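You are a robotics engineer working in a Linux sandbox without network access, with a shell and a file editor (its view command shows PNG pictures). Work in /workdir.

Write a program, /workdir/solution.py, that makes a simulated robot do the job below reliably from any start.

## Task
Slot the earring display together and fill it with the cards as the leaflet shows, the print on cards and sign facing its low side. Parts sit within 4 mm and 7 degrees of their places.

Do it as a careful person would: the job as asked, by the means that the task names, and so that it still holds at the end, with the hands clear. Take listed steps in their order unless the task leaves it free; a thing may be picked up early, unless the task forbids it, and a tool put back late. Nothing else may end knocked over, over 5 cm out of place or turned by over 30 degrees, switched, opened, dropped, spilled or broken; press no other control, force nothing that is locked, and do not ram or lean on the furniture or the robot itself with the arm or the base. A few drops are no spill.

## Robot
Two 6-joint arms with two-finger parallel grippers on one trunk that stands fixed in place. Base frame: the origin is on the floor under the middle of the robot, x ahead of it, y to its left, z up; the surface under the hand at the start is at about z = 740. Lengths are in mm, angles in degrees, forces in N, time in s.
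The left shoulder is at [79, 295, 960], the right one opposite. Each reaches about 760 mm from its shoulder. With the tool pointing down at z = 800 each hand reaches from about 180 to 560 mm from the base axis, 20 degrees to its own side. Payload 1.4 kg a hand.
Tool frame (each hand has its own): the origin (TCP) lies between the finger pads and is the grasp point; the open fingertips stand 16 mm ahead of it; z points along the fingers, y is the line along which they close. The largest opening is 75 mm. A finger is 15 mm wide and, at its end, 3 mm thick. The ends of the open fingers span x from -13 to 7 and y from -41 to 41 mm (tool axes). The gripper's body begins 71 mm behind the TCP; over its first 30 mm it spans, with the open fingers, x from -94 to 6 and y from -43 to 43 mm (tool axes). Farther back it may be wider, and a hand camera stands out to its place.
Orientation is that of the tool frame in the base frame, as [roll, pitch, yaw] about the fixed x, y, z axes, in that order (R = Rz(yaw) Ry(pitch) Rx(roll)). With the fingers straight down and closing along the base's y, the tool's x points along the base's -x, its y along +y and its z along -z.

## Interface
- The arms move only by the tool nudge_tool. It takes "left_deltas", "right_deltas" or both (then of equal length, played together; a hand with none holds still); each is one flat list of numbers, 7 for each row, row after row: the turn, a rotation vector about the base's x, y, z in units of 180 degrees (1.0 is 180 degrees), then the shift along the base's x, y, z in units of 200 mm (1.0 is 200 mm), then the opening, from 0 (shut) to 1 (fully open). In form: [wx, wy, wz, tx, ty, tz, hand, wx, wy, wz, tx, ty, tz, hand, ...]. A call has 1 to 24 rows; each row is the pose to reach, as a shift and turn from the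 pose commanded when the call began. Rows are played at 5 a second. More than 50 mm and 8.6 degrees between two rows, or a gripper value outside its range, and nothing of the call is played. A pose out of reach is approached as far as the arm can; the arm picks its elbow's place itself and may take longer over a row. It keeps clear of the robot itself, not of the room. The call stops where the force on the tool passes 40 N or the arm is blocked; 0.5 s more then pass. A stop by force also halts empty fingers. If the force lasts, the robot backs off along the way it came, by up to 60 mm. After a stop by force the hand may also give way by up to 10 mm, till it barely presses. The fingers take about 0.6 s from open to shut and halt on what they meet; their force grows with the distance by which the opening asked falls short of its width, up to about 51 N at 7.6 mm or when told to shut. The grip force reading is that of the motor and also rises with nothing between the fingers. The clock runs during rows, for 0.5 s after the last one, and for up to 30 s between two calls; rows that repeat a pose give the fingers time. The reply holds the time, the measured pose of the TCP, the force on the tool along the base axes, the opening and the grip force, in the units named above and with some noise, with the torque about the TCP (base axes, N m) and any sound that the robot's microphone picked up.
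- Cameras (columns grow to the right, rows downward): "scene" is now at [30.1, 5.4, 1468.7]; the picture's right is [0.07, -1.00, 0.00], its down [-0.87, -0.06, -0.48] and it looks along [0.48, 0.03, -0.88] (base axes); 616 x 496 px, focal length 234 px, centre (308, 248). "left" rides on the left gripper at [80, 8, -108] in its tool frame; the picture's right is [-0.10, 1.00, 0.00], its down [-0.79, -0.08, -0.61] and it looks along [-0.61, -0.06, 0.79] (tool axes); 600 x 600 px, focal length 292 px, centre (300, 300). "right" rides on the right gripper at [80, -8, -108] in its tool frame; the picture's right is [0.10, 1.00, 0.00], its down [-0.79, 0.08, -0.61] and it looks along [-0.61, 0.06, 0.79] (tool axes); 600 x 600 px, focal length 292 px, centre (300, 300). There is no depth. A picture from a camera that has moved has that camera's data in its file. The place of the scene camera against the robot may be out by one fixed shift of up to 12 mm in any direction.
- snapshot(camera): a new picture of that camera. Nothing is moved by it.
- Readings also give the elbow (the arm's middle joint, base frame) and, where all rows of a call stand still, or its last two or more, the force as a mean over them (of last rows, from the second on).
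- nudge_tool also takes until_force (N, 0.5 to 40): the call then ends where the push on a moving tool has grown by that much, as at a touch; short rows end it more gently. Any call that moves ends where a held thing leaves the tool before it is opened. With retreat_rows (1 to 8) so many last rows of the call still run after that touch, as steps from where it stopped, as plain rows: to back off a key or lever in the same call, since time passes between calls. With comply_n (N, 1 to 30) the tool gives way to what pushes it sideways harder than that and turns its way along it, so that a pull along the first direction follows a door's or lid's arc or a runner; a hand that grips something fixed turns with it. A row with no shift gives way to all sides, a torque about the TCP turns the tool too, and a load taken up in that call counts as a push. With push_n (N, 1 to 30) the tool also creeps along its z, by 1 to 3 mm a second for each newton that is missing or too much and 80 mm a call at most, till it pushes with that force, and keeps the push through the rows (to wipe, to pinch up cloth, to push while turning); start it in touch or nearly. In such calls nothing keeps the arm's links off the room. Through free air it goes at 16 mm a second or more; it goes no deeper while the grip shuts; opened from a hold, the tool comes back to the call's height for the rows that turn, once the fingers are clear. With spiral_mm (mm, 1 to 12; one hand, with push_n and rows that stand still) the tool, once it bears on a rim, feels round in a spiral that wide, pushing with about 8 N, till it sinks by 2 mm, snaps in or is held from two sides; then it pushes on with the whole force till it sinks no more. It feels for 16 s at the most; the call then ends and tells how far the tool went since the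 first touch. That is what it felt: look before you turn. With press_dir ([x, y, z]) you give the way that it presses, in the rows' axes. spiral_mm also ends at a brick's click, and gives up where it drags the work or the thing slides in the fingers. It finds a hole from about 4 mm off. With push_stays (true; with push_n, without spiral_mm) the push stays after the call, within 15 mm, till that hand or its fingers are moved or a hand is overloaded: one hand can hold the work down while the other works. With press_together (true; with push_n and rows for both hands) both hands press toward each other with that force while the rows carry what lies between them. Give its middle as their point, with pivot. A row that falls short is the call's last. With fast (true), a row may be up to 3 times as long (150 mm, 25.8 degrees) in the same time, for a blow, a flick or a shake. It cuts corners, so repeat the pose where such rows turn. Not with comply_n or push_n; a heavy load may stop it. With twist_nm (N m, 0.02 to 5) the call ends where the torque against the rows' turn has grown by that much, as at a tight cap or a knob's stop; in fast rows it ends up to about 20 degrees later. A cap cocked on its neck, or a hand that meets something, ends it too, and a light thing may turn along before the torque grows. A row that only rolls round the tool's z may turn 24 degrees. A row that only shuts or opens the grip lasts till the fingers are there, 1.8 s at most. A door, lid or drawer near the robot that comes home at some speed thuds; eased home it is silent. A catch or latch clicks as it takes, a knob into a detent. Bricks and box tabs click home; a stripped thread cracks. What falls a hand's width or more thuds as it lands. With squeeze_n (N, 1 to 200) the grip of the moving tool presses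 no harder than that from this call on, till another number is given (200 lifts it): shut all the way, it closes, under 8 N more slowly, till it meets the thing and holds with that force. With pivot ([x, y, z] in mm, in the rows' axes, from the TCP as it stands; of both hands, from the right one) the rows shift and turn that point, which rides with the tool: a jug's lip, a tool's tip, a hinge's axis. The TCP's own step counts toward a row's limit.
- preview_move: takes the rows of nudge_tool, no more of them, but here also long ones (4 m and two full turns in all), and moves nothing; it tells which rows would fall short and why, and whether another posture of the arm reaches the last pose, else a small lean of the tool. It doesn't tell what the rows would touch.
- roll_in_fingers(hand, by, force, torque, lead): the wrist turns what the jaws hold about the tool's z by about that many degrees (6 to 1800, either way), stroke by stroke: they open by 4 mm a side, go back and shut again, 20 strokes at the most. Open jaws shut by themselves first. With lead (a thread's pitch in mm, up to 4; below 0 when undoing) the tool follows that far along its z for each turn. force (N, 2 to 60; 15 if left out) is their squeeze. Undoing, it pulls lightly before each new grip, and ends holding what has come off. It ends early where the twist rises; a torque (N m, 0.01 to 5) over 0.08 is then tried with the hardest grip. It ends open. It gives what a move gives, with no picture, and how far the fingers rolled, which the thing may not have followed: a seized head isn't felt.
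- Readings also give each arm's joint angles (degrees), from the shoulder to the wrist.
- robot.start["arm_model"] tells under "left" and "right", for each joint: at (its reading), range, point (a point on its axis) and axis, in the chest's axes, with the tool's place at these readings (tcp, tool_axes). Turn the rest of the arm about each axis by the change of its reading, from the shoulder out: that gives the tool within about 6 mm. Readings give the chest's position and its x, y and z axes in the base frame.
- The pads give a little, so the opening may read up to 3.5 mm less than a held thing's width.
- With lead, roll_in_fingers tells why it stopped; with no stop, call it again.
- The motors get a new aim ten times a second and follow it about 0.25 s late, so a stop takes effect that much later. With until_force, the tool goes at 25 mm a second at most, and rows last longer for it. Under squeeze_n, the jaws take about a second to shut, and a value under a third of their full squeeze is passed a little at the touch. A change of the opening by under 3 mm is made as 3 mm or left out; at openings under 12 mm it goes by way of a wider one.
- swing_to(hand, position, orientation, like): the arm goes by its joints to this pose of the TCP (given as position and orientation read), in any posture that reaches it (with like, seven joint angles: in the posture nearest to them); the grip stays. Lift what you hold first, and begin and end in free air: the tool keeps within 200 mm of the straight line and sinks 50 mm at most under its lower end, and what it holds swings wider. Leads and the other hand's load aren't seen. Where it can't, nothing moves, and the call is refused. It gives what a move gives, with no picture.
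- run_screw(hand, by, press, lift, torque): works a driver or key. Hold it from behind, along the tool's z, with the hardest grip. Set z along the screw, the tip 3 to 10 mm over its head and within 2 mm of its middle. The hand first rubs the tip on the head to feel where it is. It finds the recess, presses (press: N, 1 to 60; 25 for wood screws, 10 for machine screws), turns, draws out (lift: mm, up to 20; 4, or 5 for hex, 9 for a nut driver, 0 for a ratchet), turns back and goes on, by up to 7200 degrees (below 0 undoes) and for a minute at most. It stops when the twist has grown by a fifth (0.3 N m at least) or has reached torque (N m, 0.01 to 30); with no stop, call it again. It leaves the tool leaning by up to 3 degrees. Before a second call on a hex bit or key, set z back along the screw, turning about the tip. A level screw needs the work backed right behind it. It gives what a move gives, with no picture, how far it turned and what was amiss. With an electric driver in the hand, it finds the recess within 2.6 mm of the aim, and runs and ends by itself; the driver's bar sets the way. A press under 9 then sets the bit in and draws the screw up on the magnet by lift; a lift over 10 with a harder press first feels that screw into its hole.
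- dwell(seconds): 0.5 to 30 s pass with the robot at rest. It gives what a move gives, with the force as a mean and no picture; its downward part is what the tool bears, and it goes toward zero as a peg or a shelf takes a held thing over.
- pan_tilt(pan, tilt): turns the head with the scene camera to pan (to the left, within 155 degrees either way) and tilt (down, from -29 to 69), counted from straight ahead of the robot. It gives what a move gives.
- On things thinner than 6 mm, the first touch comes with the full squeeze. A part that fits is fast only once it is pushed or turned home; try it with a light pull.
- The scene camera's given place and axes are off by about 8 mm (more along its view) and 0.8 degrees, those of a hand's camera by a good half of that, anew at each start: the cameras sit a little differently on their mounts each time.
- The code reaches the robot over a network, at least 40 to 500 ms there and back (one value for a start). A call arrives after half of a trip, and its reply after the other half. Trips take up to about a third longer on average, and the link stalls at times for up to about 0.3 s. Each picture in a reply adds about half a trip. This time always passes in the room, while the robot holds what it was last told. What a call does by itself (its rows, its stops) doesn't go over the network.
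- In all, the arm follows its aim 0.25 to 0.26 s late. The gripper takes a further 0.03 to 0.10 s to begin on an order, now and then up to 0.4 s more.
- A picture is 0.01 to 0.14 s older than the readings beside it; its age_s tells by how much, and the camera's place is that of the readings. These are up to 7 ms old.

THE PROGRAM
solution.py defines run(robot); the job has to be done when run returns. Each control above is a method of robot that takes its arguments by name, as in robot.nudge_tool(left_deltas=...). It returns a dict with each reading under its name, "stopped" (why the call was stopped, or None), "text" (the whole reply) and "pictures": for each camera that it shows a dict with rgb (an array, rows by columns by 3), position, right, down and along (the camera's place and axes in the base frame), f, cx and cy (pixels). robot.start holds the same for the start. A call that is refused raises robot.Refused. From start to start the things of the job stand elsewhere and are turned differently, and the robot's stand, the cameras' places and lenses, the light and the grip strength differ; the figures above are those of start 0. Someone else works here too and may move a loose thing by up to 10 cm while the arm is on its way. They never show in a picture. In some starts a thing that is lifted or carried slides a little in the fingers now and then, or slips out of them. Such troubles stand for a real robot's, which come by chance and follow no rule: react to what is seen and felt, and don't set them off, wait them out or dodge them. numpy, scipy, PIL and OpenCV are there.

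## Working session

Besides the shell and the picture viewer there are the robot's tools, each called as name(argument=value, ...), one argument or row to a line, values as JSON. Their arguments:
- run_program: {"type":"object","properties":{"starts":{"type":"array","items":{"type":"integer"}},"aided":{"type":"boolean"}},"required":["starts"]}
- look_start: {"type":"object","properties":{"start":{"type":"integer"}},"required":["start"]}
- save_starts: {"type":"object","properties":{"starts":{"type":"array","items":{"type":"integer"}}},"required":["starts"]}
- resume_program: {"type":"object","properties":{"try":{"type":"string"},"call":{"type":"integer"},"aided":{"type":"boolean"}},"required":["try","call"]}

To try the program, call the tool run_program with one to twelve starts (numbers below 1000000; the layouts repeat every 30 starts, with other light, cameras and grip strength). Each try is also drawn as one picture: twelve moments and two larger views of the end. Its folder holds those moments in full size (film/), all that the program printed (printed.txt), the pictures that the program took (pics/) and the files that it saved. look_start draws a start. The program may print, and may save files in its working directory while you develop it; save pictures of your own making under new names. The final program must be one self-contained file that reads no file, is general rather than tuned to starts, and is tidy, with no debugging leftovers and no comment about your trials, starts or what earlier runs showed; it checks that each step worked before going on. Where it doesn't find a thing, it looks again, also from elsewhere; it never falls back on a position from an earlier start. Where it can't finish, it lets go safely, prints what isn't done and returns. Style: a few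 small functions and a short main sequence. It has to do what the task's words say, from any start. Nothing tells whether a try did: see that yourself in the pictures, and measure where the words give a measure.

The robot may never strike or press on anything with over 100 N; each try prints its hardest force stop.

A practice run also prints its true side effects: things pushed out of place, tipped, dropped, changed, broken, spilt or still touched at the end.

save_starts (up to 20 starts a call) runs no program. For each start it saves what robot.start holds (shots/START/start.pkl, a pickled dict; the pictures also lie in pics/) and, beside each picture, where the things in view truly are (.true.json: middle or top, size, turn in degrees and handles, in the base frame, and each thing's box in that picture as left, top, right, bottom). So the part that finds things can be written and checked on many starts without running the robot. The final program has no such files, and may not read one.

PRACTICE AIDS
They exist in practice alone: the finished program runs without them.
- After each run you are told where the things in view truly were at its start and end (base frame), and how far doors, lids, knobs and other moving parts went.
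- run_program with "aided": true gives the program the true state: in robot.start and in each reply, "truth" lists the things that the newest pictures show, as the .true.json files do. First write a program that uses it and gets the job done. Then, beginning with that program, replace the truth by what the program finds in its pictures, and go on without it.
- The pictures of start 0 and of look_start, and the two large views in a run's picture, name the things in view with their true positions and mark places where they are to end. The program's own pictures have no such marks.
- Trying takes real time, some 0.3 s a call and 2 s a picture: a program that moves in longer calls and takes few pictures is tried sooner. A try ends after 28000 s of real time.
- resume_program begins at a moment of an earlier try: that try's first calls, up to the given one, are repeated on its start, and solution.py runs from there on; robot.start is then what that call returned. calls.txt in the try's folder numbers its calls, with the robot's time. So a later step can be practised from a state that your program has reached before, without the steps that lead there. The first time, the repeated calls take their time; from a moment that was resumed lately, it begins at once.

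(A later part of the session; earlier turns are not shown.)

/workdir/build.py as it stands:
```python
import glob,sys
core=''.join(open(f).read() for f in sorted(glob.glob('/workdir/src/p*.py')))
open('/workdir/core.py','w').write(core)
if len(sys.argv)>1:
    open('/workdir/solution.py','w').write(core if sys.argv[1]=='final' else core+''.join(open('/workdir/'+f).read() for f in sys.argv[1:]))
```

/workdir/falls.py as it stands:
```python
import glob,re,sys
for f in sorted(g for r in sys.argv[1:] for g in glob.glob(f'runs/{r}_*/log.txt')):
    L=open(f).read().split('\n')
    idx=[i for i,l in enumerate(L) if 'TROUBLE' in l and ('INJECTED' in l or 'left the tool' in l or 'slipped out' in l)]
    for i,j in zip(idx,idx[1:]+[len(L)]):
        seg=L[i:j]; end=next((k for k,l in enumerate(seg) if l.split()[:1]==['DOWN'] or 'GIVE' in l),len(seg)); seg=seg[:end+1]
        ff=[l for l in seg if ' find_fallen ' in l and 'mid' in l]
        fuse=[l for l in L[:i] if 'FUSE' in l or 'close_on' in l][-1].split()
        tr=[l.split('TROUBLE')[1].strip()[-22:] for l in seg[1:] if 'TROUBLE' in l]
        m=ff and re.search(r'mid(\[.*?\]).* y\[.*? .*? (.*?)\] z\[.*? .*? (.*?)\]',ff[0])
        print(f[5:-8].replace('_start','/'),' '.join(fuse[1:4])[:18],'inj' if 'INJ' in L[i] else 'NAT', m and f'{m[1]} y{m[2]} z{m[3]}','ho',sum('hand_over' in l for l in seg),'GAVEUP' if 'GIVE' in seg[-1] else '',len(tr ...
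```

run_program(
  starts=[90,91,93,94,95,96,97,98,100,104,106,111],
)

```text
start 90: the program ran to its end; ended at 2700 s after 1481 calls; force stops 0; side effects: none; picture: runs/040_start90/film.png
truly, at the start (base frame, mm): display base middle [545.0, -68.0, 751.0], turned 180.0 degrees; stepped side middle [492.0, -315.0, 834.0], turned -119.0 degrees; stepped side middle [467.0, -361.0, 834.0], turned -119.0 degrees; slotted rail middle [368.0, 364.0, 749.0], turned 31.0 degrees; slotted rail middle [291.0, -85.0, 749.0], turned -82.0 degrees; slotted rail middle [366.0, -6.0, 749.0], turned -96.0 degrees; green earring card middle [510.0, 166.0, 775.0], turned -104.0 degrees; green earring card middle [471.0, 244.0, 775.0], turned -104.0 degrees; green earring card middle [550.0, 87.0, 775.0], turned -104.0 degrees; yellow earring card middle [438.0, 116.0, 775.0], turned -104.0 degrees; yellow earring card middle [583.0, 215.0, 775.0], turned -104.0 degrees; yellow earring card middle [527.0, 230.0, 775.0], turned -104.0 degrees; red earring card middle [567.0, 151.0, 775.0], turned -104.0 degrees; red earring card middle [494.0, 102.0, 775.0], turned -104.0 degrees; red earring card middle [454.0, 180.0, 775.0], turned -104.0 degrees; blue sign middle [517.0, -270.0, 768.0], turned 151.0 degrees
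truly, at the end (base frame, mm): display base middle [402.0, -45.0, 751.0], turned -114.0 degrees; stepped side middle [443.0, 45.0, 836.0], turned -114.0 degrees; stepped side middle [362.0, -135.0, 836.0], turned -114.0 degrees; slotted rail middle [355.0, -24.0, 781.0], turned -114.0 degrees; slotted rail middle [435.0, -60.0, 841.0], turned 66.0 degrees; slotted rail middle [395.0, -42.0, 811.0], turned 66.0 degrees; green earring card middle [381.0, 32.0, 809.0], turned -114.0 degrees; green earring card middle [356.0, -24.0, 809.0], turned -114.0 degrees; green earring card middle [330.0, -80.0, 809.0], turned -114.0 degrees; yellow earring card middle [366.0, -97.0, 839.0], turned -114.0 degrees; yellow earring card middle [417.0, 16.0, 839.0], turned -114.0 degrees; yellow earring card middle [391.0, -40.0, 839.0], turned -114.0 degrees; red earring card middle [457.0, -2.0, 869.0], turned -114.0 degrees; red earring card middle [433.0, -59.0, 869.0], turned -114.0 degrees; red earring card middle [406.0, -115.0, 869.0], turned -114.0 degrees; blue sign middle [460.0, -69.0, 932.0], turned -114.0 degrees
done t 2699 real 4661 []

start 91: the program ran to its end; ended at 2460 s after 1555 calls; force stops 0; side effects: none; picture: runs/040_start91/film.png
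truly, at the start (base frame, mm): display base middle [543.0, -88.0, 751.0], turned -94.0 degrees; stepped side middle [436.0, -308.0, 834.0], turned -88.0 degrees; stepped side middle [438.0, -360.0, 834.0], turned -88.0 degrees; slotted rail middle [316.0, 239.0, 749.0], turned -105.0 degrees; slotted rail middle [282.0, -67.0, 749.0], turned -100.0 degrees; slotted rail middle [380.0, -58.0, 749.0], turned 112.0 degrees; green earring card middle [469.0, 201.0, 775.0], turned -92.0 degrees; green earring card middle [413.0, 269.0, 775.0], turned -92.0 degrees; green earring card middle [525.0, 133.0, 775.0], turned -92.0 degrees; yellow earring card middle [409.0, 137.0, 775.0], turned -92.0 degrees; yellow earring card middle [529.0, 265.0, 775.0], turned -92.0 degrees; yellow earring card middle [471.0, 267.0, 775.0], turned -92.0 degrees; red earring card middle [527.0, 199.0, 775.0], turned -92.0 degrees; red earring card middle [467.0, 135.0, 775.0], turned -92.0 degrees; red earring card middle [411.0, 203.0, 775.0], turned -92.0 degrees; blue sign middle [434.0, -256.0, 768.0], turned -178.0 degrees
truly, at the end (base frame, mm): display base middle [421.0, -114.0, 751.0], turned -93.0 degrees; stepped side middle [427.0, -14.0, 836.0], turned -93.0 degrees; stepped side middle [415.0, -212.0, 836.0], turned -93.0 degrees; slotted rail middle [369.0, -111.0, 781.0], turned 86.0 degrees; slotted rail middle [457.0, -115.0, 841.0], turned -93.0 degrees; slotted rail middle [413.0, -113.0, 812.0], turned 87.0 degrees; green earring card middle [368.0, -48.0, 809.0], turned -94.0 degrees; green earring card middle [361.0, -173.0, 809.0], turned -94.0 degrees; green earring card middle [366.0, -110.0, 809.0], turned -93.0 degrees; yellow earring card middle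 [405.0, -174.0, 839.0], turned -93.0 degrees; yellow earring card middle [412.0, -51.0, 840.0], turned -93.0 degrees; yellow earring card middle [409.0, -114.0, 839.0], turned -93.0 degrees; red earring card middle [455.0, -115.0, 869.0], turned -93.0 degrees; red earring card middle [460.0, -53.0, 869.0], turned -93.0 degrees; red earring card middle [449.0, -177.0, 869.0], turned -93.0 degrees; blue sign middle [483.0, -117.0, 932.0], turned -93.0 degrees
done t 2460 real 4054 []

start 93: the program ran to its end; ended at 1122 s after 677 calls; force stops 0; side effects: none; picture: runs/040_start93/film.png
truly, at the start (base frame, mm): display base middle [488.0, 23.0, 751.0], turned 149.0 degrees; stepped side middle [354.0, -226.0, 834.0], turned -99.0 degrees; stepped side middle [346.0, -277.0, 834.0], turned -99.0 degrees; slotted rail middle [249.0, 292.0, 749.0], turned -84.0 degrees; slotted rail middle [250.0, 38.0, 749.0], turned -79.0 degrees; slotted rail middle [317.0, 236.0, 749.0], turned -89.0 degrees; green earring card middle [444.0, 298.0, 775.0], turned -78.0 degrees; green earring card middle [374.0, 351.0, 775.0], turned -78.0 degrees; green earring card middle [515.0, 246.0, 775.0], turned -78.0 degrees; yellow earring card middle [401.0, 222.0, 775.0], turned -78.0 degrees; yellow earring card middle [488.0, 375.0, 775.0], turned -78.0 degrees; yellow earring card middle [431.0, 363.0, 775.0], turned -78.0 degrees; red earring card middle [501.0, 310.0, 775.0], turned -78.0 degrees; red earring card middle [458.0, 234.0, 775.0], turned -78.0 degrees; red earring card middle [388.0, 287.0, 775.0], turned -78.0 degrees; blue sign middle [362.0, -175.0, 768.0], turned 171.0 degrees
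truly, at the end (base frame, mm): display base middle [351.0, 23.0, 751.0], turned 98.0 degrees; stepped side middle [337.0, 119.0, 836.0], turned -82.0 degrees; stepped side middle [366.0, -76.0, 836.0], turned -82.0 degrees; slotted rail middle [300.0, 14.0, 782.0], turned -81.0 degrees; slotted rail middle [343.0, 21.0, 811.0], turned -82.0 degrees; slotted rail middle [387.0, 27.0, 843.0], turned 98.0 degrees; green earring card middle [515.0, 246.0, 775.0], turned -78.0 degrees; yellow earring card middle [401.0, 222.0, 775.0], turned -78.0 degrees; yellow earring card middle [488.0, 375.0, 775.0], turned -78.0 degrees; yellow earring card middle [431.0, 363.0, 775.0], turned -78.0 degrees; blue sign middle [362.0, -175.0, 768.0], turned 171.0 degrees; panel holder middle [354.0, -226.0, 749.0], turned -99.0 degrees; card holder middle [448.0, 299.0, 748.0], turned -78.0 degrees; black roll cap middle [357.0, -464.0, 747.0], turned 90.0 degrees; green bangle middle [270.0, -464.0, 744.0], turned 133.0 degrees; leaflet middle [763.0, 39.0, 873.0], turned -89.0 degrees
FAILED in 3 AttributeError("Can't get local object 'sr.<locals>.<lambda>'")

start 94: the program ran to its end; ended at 1859 s after 1052 calls; force stops 0; side effects: none; picture: runs/040_start94/film.png
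truly, at the start (base frame, mm): display base middle [462.0, -201.0, 751.0], turned 2.0 degrees; stepped side middle [451.0, -406.0, 834.0], turned -104.0 degrees; stepped side middle [439.0, -456.0, 834.0], turned -104.0 degrees; slotted rail middle [218.0, 110.0, 749.0], turned -87.0 degrees; slotted rail middle [244.0, -239.0, 749.0], turned 97.0 degrees; slotted rail middle [341.0, 43.0, 749.0], turned -95.0 degrees; green earring card middle [506.0, 114.0, 775.0], turned -117.0 degrees; green earring card middle [485.0, 199.0, 775.0], turned -117.0 degrees; green earring card middle [528.0, 29.0, 775.0], turned -117.0 degrees; yellow earring card middle [425.0, 82.0, 775.0], turned -117.0 degrees; yellow earring card middle [588.0, 146.0, 775.0], turned -117.0 degrees; yellow earring card middle [537.0, 173.0, 775.0], turned -117.0 degrees; red earring card middle [558.0, 87.0, 775.0], turned -117.0 degrees; red earring card middle [476.0, 55.0, 775.0], turned -117.0 degrees; red earring card middle [455.0, 141.0, 775.0], turned -117.0 degrees; blue sign middle [464.0, -355.0, 768.0], turned 166.0 degrees
truly, at the end (base frame, mm): display base middle [376.0, -132.0, 751.0], turned -83.0 degrees; stepped side middle [364.0, -33.0, 836.0], turned -83.0 degrees; stepped side middle [387.0, -231.0, 836.0], turned -83.0 degrees; slotted rail middle [324.0, -138.0, 781.0], turned -83.0 degrees; slotted rail middle [368.0, -133.0, 811.0], turned 97.0 degrees; slotted rail middle [411.0, -128.0, 841.0], turned 97.0 degrees; green earring card middle [320.0, -138.0, 809.0], turned -83.0 degrees; green earring card middle [314.0, -76.0, 809.0], turned -83.0 degrees; green earring card middle [327.0, -199.0, 809.0], turned -83.0 degrees; yellow earring card middle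 [372.0, -194.0, 839.0], turned -84.0 degrees; yellow earring card middle [360.0, -71.0, 839.0], turned -83.0 degrees; yellow earring card middle [364.0, -133.0, 839.0], turned -83.0 degrees; red earring card middle [404.0, -66.0, 869.0], turned -83.0 degrees; red earring card middle [414.0, -190.0, 869.0], turned -83.0 degrees; red earring card middle [409.0, -128.0, 869.0], turned -83.0 degrees; blue sign middle [437.0, -123.0, 932.0], turned -83.0 degrees
done t 1858 real 2901 []

start 95: the program ran to its end; ended at 1173 s after 619 calls; force stops 0; side effects: none; picture: runs/040_start95/film.png
truly, at the start (base frame, mm): display base middle [461.0, -118.0, 751.0], turned 100.0 degrees; stepped side middle [390.0, -341.0, 834.0], turned -90.0 degrees; stepped side middle [390.0, -393.0, 834.0], turned -90.0 degrees; slotted rail middle [241.0, 178.0, 749.0], turned 86.0 degrees; slotted rail middle [301.0, -109.0, 749.0], turned -88.0 degrees; slotted rail middle [295.0, 272.0, 749.0], turned 94.0 degrees; green earring card middle [441.0, 136.0, 775.0], turned -88.0 degrees; green earring card middle [381.0, 200.0, 775.0], turned -88.0 degrees; green earring card middle [501.0, 72.0, 775.0], turned -88.0 degrees; yellow earring card middle [385.0, 68.0, 775.0], turned -88.0 degrees; yellow earring card middle [496.0, 204.0, 775.0], turned -88.0 degrees; yellow earring card middle [438.0, 202.0, 775.0], turned -88.0 degrees; red earring card middle [499.0, 138.0, 775.0], turned -88.0 degrees; red earring card middle [443.0, 70.0, 775.0], turned -88.0 degrees; red earring card middle [383.0, 134.0, 775.0], turned -88.0 degrees; blue sign middle [391.0, -289.0, 768.0], turned 180.0 degrees
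truly, at the end (base frame, mm): display base middle [324.0, -133.0, 751.0], turned 90.0 degrees; stepped side middle [325.0, -35.0, 836.0], turned -90.0 degrees; stepped side middle [323.0, -233.0, 836.0], turned -90.0 degrees; slotted rail middle [360.0, -134.0, 841.0], turned 89.0 degrees; slotted rail middle [316.0, -133.0, 811.0], turned -90.0 degrees; slotted rail middle [272.0, -133.0, 781.0], turned 90.0 degrees; green earring card middle [441.0, 136.0, 775.0], turned -88.0 degrees; green earring card middle [501.0, 72.0, 775.0], turned -88.0 degrees; yellow earring card middle [496.0, 204.0, 775.0], turned -88.0 degrees; yellow earring card middle [438.0, 202.0, 775.0], turned -88.0 degrees; red earring card middle [499.0, 138.0, 775.0], turned -88.0 degrees; red earring card middle [443.0, 70.0, 775.0], turned -88.0 degrees; blue sign middle [391.0, -289.0, 768.0], turned 180.0 degrees; panel holder middle [390.0, -341.0, 749.0], turned -90.0 degrees; card holder middle [444.0, 136.0, 748.0], turned -88.0 degrees; black roll cap middle [357.0, -564.0, 747.0], turned 90.0 degrees
FAILED in 3 AttributeError("Can't get local object 'sr.<locals>.<lambda>'")

start 96: the program ran to its end; ended at 1999 s after 1157 calls; force stops 0; side effects: none; picture: runs/040_start96/film.png
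truly, at the start (base frame, mm): display base middle [565.0, -168.0, 751.0], turned -115.0 degrees; stepped side middle [477.0, -440.0, 834.0], turned -83.0 degrees; stepped side middle [484.0, -491.0, 834.0], turned -83.0 degrees; slotted rail middle [333.0, 77.0, 749.0], turned 91.0 degrees; slotted rail middle [338.0, -200.0, 749.0], turned -84.0 degrees; slotted rail middle [393.0, -21.0, 749.0], turned -89.0 degrees; green earring card middle [528.0, 145.0, 775.0], turned -101.0 degrees; green earring card middle [484.0, 221.0, 775.0], turned -101.0 degrees; green earring card middle [571.0, 69.0, 775.0], turned -101.0 degrees; yellow earring card middle [458.0, 92.0, 775.0], turned -101.0 degrees; yellow earring card middle [598.0, 198.0, 775.0], turned -101.0 degrees; yellow earring card middle [541.0, 210.0, 775.0], turned -101.0 degrees; red earring card middle [584.0, 133.0, 775.0], turned -101.0 degrees; red earring card middle [515.0, 80.0, 775.0], turned -101.0 degrees; red earring card middle [471.0, 156.0, 775.0], turned -101.0 degrees; blue sign middle [471.0, -388.0, 768.0], turned -173.0 degrees
truly, at the end (base frame, mm): display base middle [412.0, -95.0, 751.0], turned -101.0 degrees; stepped side middle [432.0, 2.0, 836.0], turned -101.0 degrees; stepped side middle [392.0, -193.0, 836.0], turned -101.0 degrees; slotted rail middle [404.0, -94.0, 811.0], turned 79.0 degrees; slotted rail middle [447.0, -103.0, 841.0], turned 79.0 degrees; slotted rail middle [361.0, -84.0, 781.0], turned -101.0 degrees; green earring card middle [371.0, -24.0, 809.0], turned -102.0 degrees; green earring card middle [349.0, -145.0, 809.0], turned -101.0 degrees; green earring card middle [360.0, -84.0, 809.0], turned -101.0 degrees; yellow earring card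 middle [389.0, -154.0, 839.0], turned -101.0 degrees; yellow earring card middle [400.0, -93.0, 839.0], turned -101.0 degrees; yellow earring card middle [413.0, -32.0, 839.0], turned -101.0 degrees; red earring card middle [443.0, -102.0, 869.0], turned -101.0 degrees; red earring card middle [457.0, -41.0, 869.0], turned -102.0 degrees; red earring card middle [432.0, -163.0, 869.0], turned -101.0 degrees; blue sign middle [472.0, -109.0, 932.0], turned -101.0 degrees
done t 1999 real 3133 []

start 97: the program ran to its end; ended at 1793 s after 1140 calls; force stops 0; side effects: none; picture: runs/040_start97/film.png
truly, at the start (base frame, mm): display base middle [465.0, -55.0, 751.0], turned -67.0 degrees; stepped side middle [391.0, -315.0, 834.0], turned -85.0 degrees; stepped side middle [395.0, -367.0, 834.0], turned -85.0 degrees; slotted rail middle [348.0, 231.0, 749.0], turned 91.0 degrees; slotted rail middle [301.0, -72.0, 749.0], turned -80.0 degrees; slotted rail middle [690.0, 228.0, 749.0], turned 72.0 degrees; green earring card middle [501.0, 237.0, 775.0], turned -92.0 degrees; green earring card middle [446.0, 305.0, 775.0], turned -92.0 degrees; green earring card middle [557.0, 168.0, 775.0], turned -92.0 degrees; yellow earring card middle [441.0, 173.0, 775.0], turned -92.0 degrees; yellow earring card middle [562.0, 300.0, 775.0], turned -92.0 degrees; yellow earring card middle [504.0, 303.0, 775.0], turned -92.0 degrees; red earring card middle [559.0, 234.0, 775.0], turned -92.0 degrees; red earring card middle [499.0, 171.0, 775.0], turned -92.0 degrees; red earring card middle [443.0, 239.0, 775.0], turned -92.0 degrees; blue sign middle [386.0, -263.0, 768.0], turned -175.0 degrees
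truly, at the end (base frame, mm): display base middle [407.0, -61.0, 751.0], turned -84.0 degrees; stepped side middle [397.0, 39.0, 836.0], turned -84.0 degrees; stepped side middle [417.0, -158.0, 836.0], turned -84.0 degrees; slotted rail middle [399.0, -61.0, 811.0], turned -84.0 degrees; slotted rail middle [443.0, -56.0, 841.0], turned 96.0 degrees; slotted rail middle [355.0, -66.0, 781.0], turned 96.0 degrees; green earring card middle [345.0, -4.0, 809.0], turned -84.0 degrees; green earring card middle [355.0, -65.0, 809.0], turned -84.0 degrees; green earring card middle [361.0, -127.0, 809.0], turned -84.0 degrees; yellow earring card middle [401.0, -123.0, 839.0], turned -84.0 degrees; yellow earring card middle [389.0, 1.0, 839.0], turned -84.0 degrees; yellow earring card middle [395.0, -61.0, 839.0], turned -84.0 degrees; red earring card middle [444.0, -118.0, 869.0], turned -84.0 degrees; red earring card middle [436.0, 6.0, 869.0], turned -84.0 degrees; red earring card middle [438.0, -56.0, 869.0], turned -84.0 degrees; blue sign middle [468.0, -51.0, 932.0], turned -84.0 degrees
done t 1793 real 3234 []

start 98: the program ran to its end; ended at 748 s after 441 calls; force stops 0; side effects: none; picture: runs/040_start98/film.png
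truly, at the start (base frame, mm): display base middle [504.0, -42.0, 751.0], turned 95.0 degrees; stepped side middle [480.0, -313.0, 834.0], turned -89.0 degrees; stepped side middle [481.0, -365.0, 834.0], turned -89.0 degrees; slotted rail middle [242.0, 145.0, 749.0], turned -103.0 degrees; slotted rail middle [223.0, -166.0, 749.0], turned -92.0 degrees; slotted rail middle [326.0, -112.0, 749.0], turned -70.0 degrees; green earring card middle [411.0, 213.0, 775.0], turned -104.0 degrees; green earring card middle [370.0, 291.0, 775.0], turned -104.0 degrees; green earring card middle [451.0, 135.0, 775.0], turned -104.0 degrees; yellow earring card middle [339.0, 163.0, 775.0], turned -104.0 degrees; yellow earring card middle [483.0, 264.0, 775.0], turned -104.0 degrees; yellow earring card middle [426.0, 277.0, 775.0], turned -104.0 degrees; red earring card middle [467.0, 199.0, 775.0], turned -104.0 degrees; red earring card middle [395.0, 149.0, 775.0], turned -104.0 degrees; red earring card middle [354.0, 227.0, 775.0], turned -104.0 degrees; blue sign middle [479.0, -261.0, 768.0], turned -179.0 degrees
truly, at the end (base frame, mm): display base middle [421.0, -66.0, 751.0], turned 86.0 degrees; stepped side middle [429.0, 33.0, 836.0], turned -94.0 degrees; stepped side middle [413.0, -165.0, 836.0], turned -94.0 degrees; slotted rail middle [457.0, -69.0, 841.0], turned -95.0 degrees; slotted rail middle [369.0, -62.0, 781.0], turned -95.0 degrees; slotted rail middle [413.0, -66.0, 811.0], turned 85.0 degrees; green earring card middle [411.0, 213.0, 775.0], turned -104.0 degrees; green earring card middle [370.0, 291.0, 775.0], turned -104.0 degrees; green earring card middle [451.0, 135.0, 775.0], turned -104.0 degrees; yellow earring card middle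 [339.0, 163.0, 775.0], turned -104.0 degrees; yellow earring card middle [483.0, 264.0, 775.0], turned -104.0 degrees; yellow earring card middle [426.0, 277.0, 775.0], turned -104.0 degrees; red earring card middle [467.0, 199.0, 775.0], turned -104.0 degrees; red earring card middle [395.0, 149.0, 775.0], turned -104.0 degrees; red earring card middle [354.0, 227.0, 775.0], turned -104.0 degrees; blue sign middle [479.0, -261.0, 768.0], turned -179.0 degrees
FAILED in 3 AttributeError("Can't get local object 'sr.<locals>.<lambda>'")

start 100: the program ran to its end; ended at 3390 s after 1766 calls; force stops 0; side effects: none; picture: runs/040_start100/film.png
truly, at the start (base frame, mm): display base middle [473.0, -74.0, 751.0], turned 163.0 degrees; stepped side middle [409.0, -331.0, 834.0], turned -95.0 degrees; stepped side middle [404.0, -383.0, 834.0], turned -95.0 degrees; slotted rail middle [246.0, 110.0, 749.0], turned -97.0 degrees; slotted rail middle [237.0, -176.0, 749.0], turned -94.0 degrees; slotted rail middle [302.0, 99.0, 749.0], turned -94.0 degrees; green earring card middle [452.0, 186.0, 775.0], turned -99.0 degrees; green earring card middle [405.0, 260.0, 775.0], turned -99.0 degrees; green earring card middle [499.0, 112.0, 775.0], turned -99.0 degrees; yellow earring card middle [384.0, 130.0, 775.0], turned -99.0 degrees; yellow earring card middle [520.0, 242.0, 775.0], turned -99.0 degrees; yellow earring card middle [462.0, 251.0, 775.0], turned -99.0 degrees; red earring card middle [509.0, 177.0, 775.0], turned -99.0 degrees; red earring card middle [442.0, 121.0, 775.0], turned -99.0 degrees; red earring card middle [395.0, 195.0, 775.0], turned -99.0 degrees; blue sign middle [413.0, -279.0, 768.0], turned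 175.0 degrees
truly, at the end (base frame, mm): display base middle [428.0, -94.0, 751.0], turned 89.0 degrees; stepped side middle [429.0, 4.0, 836.0], turned -91.0 degrees; stepped side middle [428.0, -197.0, 836.0], turned -91.0 degrees; slotted rail middle [420.0, -95.0, 811.0], turned -90.0 degrees; slotted rail middle [377.0, -94.0, 781.0], turned -90.0 degrees; slotted rail middle [464.0, -97.0, 841.0], turned -91.0 degrees; green earring card middle [374.0, -155.0, 809.0], turned -90.0 degrees; green earring card middle [373.0, -32.0, 809.0], turned -90.0 degrees; green earring card middle [373.0, -93.0, 809.0], turned -90.0 degrees; yellow earring card middle [416.0, -157.0, 839.0], turned -90.0 degrees; yellow earring card middle [417.0, -34.0, 839.0], turned -90.0 degrees; yellow earring card middle [416.0, -95.0, 839.0], turned -90.0 degrees; red earring card middle [461.0, -35.0, 869.0], turned -91.0 degrees; red earring card middle [460.0, -158.0, 869.0], turned -91.0 degrees; red earring card middle [460.0, -97.0, 869.0], turned -91.0 degrees; blue sign middle [502.0, -97.0, 809.0], turned -88.0 degrees
FAILED in 9 Trouble('the sign has fallen where it cannot be gripped')

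start 104: the program ran to its end; ended at 1251 s after 746 calls; force stops 0; side effects: none; picture: runs/040_start104/film.png
truly, at the start (base frame, mm): display base middle [384.0, -53.0, 751.0], turned -89.0 degrees; stepped side middle [410.0, -308.0, 834.0], turned -112.0 degrees; stepped side middle [391.0, -357.0, 834.0], turned -112.0 degrees; slotted rail middle [274.0, 214.0, 749.0], turned 110.0 degrees; slotted rail middle [219.0, -28.0, 749.0], turned -94.0 degrees; slotted rail middle [578.0, -15.0, 749.0], turned 111.0 degrees; green earring card middle [426.0, 200.0, 775.0], turned -90.0 degrees; green earring card middle [368.0, 266.0, 775.0], turned -90.0 degrees; green earring card middle [484.0, 134.0, 775.0], turned -90.0 degrees; yellow earring card middle [368.0, 134.0, 775.0], turned -90.0 degrees; yellow earring card middle [484.0, 266.0, 775.0], turned -90.0 degrees; yellow earring card middle [426.0, 266.0, 775.0], turned -90.0 degrees; red earring card middle [484.0, 200.0, 775.0], turned -90.0 degrees; red earring card middle [426.0, 134.0, 775.0], turned -90.0 degrees; red earring card middle [368.0, 200.0, 775.0], turned -90.0 degrees; blue sign middle [429.0, -260.0, 768.0], turned 158.0 degrees
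truly, at the end (base frame, mm): display base middle [393.0, -18.0, 751.0], turned -98.0 degrees; stepped side middle [406.0, 79.0, 836.0], turned -98.0 degrees; stepped side middle [380.0, -117.0, 836.0], turned -98.0 degrees; slotted rail middle [385.0, -18.0, 812.0], turned 82.0 degrees; slotted rail middle [429.0, -24.0, 843.0], turned -98.0 degrees; slotted rail middle [342.0, -12.0, 782.0], turned -98.0 degrees; green earring card middle [484.0, 135.0, 775.0], turned -90.0 degrees; yellow earring card middle [368.0, 135.0, 775.0], turned -90.0 degrees; yellow earring card middle [485.0, 267.0, 775.0], turned -90.0 degrees; red earring card middle [484.0, 201.0, 775.0], turned -90.0 degrees; red earring card middle [426.0, 135.0, 775.0], turned -90.0 degrees; blue sign middle [429.0, -260.0, 768.0], turned 158.0 degrees; card holder middle [430.0, 201.0, 748.0], turned -90.0 degrees; panel holder middle [410.0, -308.0, 749.0], turned -112.0 degrees; giftbox middle [295.0, 485.0, 748.0], turned -83.0 degrees; leaflet middle [747.0, -4.0, 873.0], turned -88.0 degrees
FAILED in 3 AttributeError("Can't get local object 'sr.<locals>.<lambda>'")

start 106: the program ran to its end; ended at 1234 s after 661 calls; force stops 0; side effects: none; picture: runs/040_start106/film.png
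truly, at the start (base frame, mm): display base middle [510.0, -66.0, 751.0], turned -83.0 degrees; stepped side middle [554.0, -296.0, 834.0], turned -89.0 degrees; stepped side middle [555.0, -348.0, 834.0], turned -89.0 degrees; slotted rail middle [301.0, 203.0, 749.0], turned -85.0 degrees; slotted rail middle [274.0, -43.0, 749.0], turned -83.0 degrees; slotted rail middle [348.0, 72.0, 749.0], turned -89.0 degrees; green earring card middle [542.0, 209.0, 775.0], turned -114.0 degrees; green earring card middle [517.0, 293.0, 775.0], turned -114.0 degrees; green earring card middle [568.0, 125.0, 775.0], turned -114.0 degrees; yellow earring card middle [462.0, 172.0, 775.0], turned -114.0 degrees; yellow earring card middle [622.0, 245.0, 775.0], turned -114.0 degrees; yellow earring card middle [569.0, 269.0, 775.0], turned -114.0 degrees; red earring card middle [595.0, 185.0, 775.0], turned -114.0 degrees; red earring card middle [515.0, 148.0, 775.0], turned -114.0 degrees; red earring card middle [489.0, 233.0, 775.0], turned -114.0 degrees; blue sign middle [553.0, -244.0, 768.0], turned -179.0 degrees
truly, at the end (base frame, mm): display base middle [383.0, -51.0, 751.0], turned -85.0 degrees; stepped side middle [375.0, 48.0, 836.0], turned -85.0 degrees; stepped side middle [391.0, -149.0, 836.0], turned -85.0 degrees; slotted rail middle [331.0, -55.0, 782.0], turned -85.0 degrees; slotted rail middle [419.0, -48.0, 841.0], turned 95.0 degrees; slotted rail middle [375.0, -51.0, 811.0], turned -85.0 degrees; green earring card middle [542.0, 209.0, 775.0], turned -114.0 degrees; green earring card middle [568.0, 125.0, 775.0], turned -114.0 degrees; red earring card middle [595.0, 185.0, 775.0], turned -114.0 degrees; blue sign middle [553.0,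 -244.0, 768.0], turned -179.0 degrees; panel holder middle [554.0, -296.0, 749.0], turned -89.0 degrees; card holder middle [545.0, 207.0, 748.0], turned -114.0 degrees; green bangle middle [320.0, -564.0, 744.0], turned 133.0 degrees; black roll cap middle [407.0, -564.0, 747.0], turned 90.0 degrees; leaflet middle [801.0, 10.0, 873.0], turned -87.0 degrees
FAILED in 3 AttributeError("Can't get local object 'sr.<locals>.<lambda>'")

start 111: the program ran to its end; ended at 1230 s after 595 calls; force stops 0; side effects: none; picture: runs/040_start111/film.png
truly, at the start (base frame, mm): display base middle [455.0, -122.0, 751.0], turned -8.0 degrees; stepped side middle [486.0, -381.0, 834.0], turned -84.0 degrees; stepped side middle [491.0, -433.0, 834.0], turned -84.0 degrees; slotted rail middle [223.0, 114.0, 749.0], turned 102.0 degrees; slotted rail middle [233.0, -169.0, 749.0], turned -94.0 degrees; slotted rail middle [287.0, 21.0, 749.0], turned -87.0 degrees; green earring card middle [408.0, 179.0, 775.0], turned -90.0 degrees; green earring card middle [350.0, 246.0, 775.0], turned -90.0 degrees; green earring card middle [465.0, 113.0, 775.0], turned -90.0 degrees; yellow earring card middle [349.0, 114.0, 775.0], turned -90.0 degrees; yellow earring card middle [466.0, 245.0, 775.0], turned -90.0 degrees; yellow earring card middle [408.0, 245.0, 775.0], turned -90.0 degrees; red earring card middle [466.0, 179.0, 775.0], turned -90.0 degrees; red earring card middle [407.0, 113.0, 775.0], turned -90.0 degrees; red earring card middle [350.0, 180.0, 775.0], turned -90.0 degrees; blue sign middle [481.0, -329.0, 768.0], turned -174.0 degrees
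truly, at the end (base frame, mm): display base middle [420.0, -131.0, 751.0], turned -89.0 degrees; stepped side middle [419.0, -31.0, 836.0], turned -89.0 degrees; stepped side middle [421.0, -229.0, 836.0], turned -89.0 degrees; slotted rail middle [368.0, -132.0, 781.0], turned 90.0 degrees; slotted rail middle [456.0, -130.0, 842.0], turned -90.0 degrees; slotted rail middle [412.0, -131.0, 811.0], turned 91.0 degrees; green earring card middle [408.0, 179.0, 775.0], turned -90.0 degrees; green earring card middle [350.0, 246.0, 775.0], turned -90.0 degrees; green earring card middle [465.0, 113.0, 775.0], turned -90.0 degrees; yellow earring card middle [349.0, 114.0, 775.0], turned -90.0 degrees; red earring card middle [407.0, 113.0, 775.0], turned -90.0 degrees; red earring card middle [350.0, 180.0, 775.0], turned -90.0 degrees; blue sign middle [481.0, -329.0, 768.0], turned -174.0 degrees; panel holder middle [486.0, -381.0, 749.0], turned -84.0 degrees; card holder middle [411.0, 179.0, 748.0], turned -90.0 degrees; leaflet middle [728.0, -46.0, 873.0], turned -90.0 degrees
FAILED in 3 AttributeError("Can't get local object 'sr.<locals>.<lambda>'")
```

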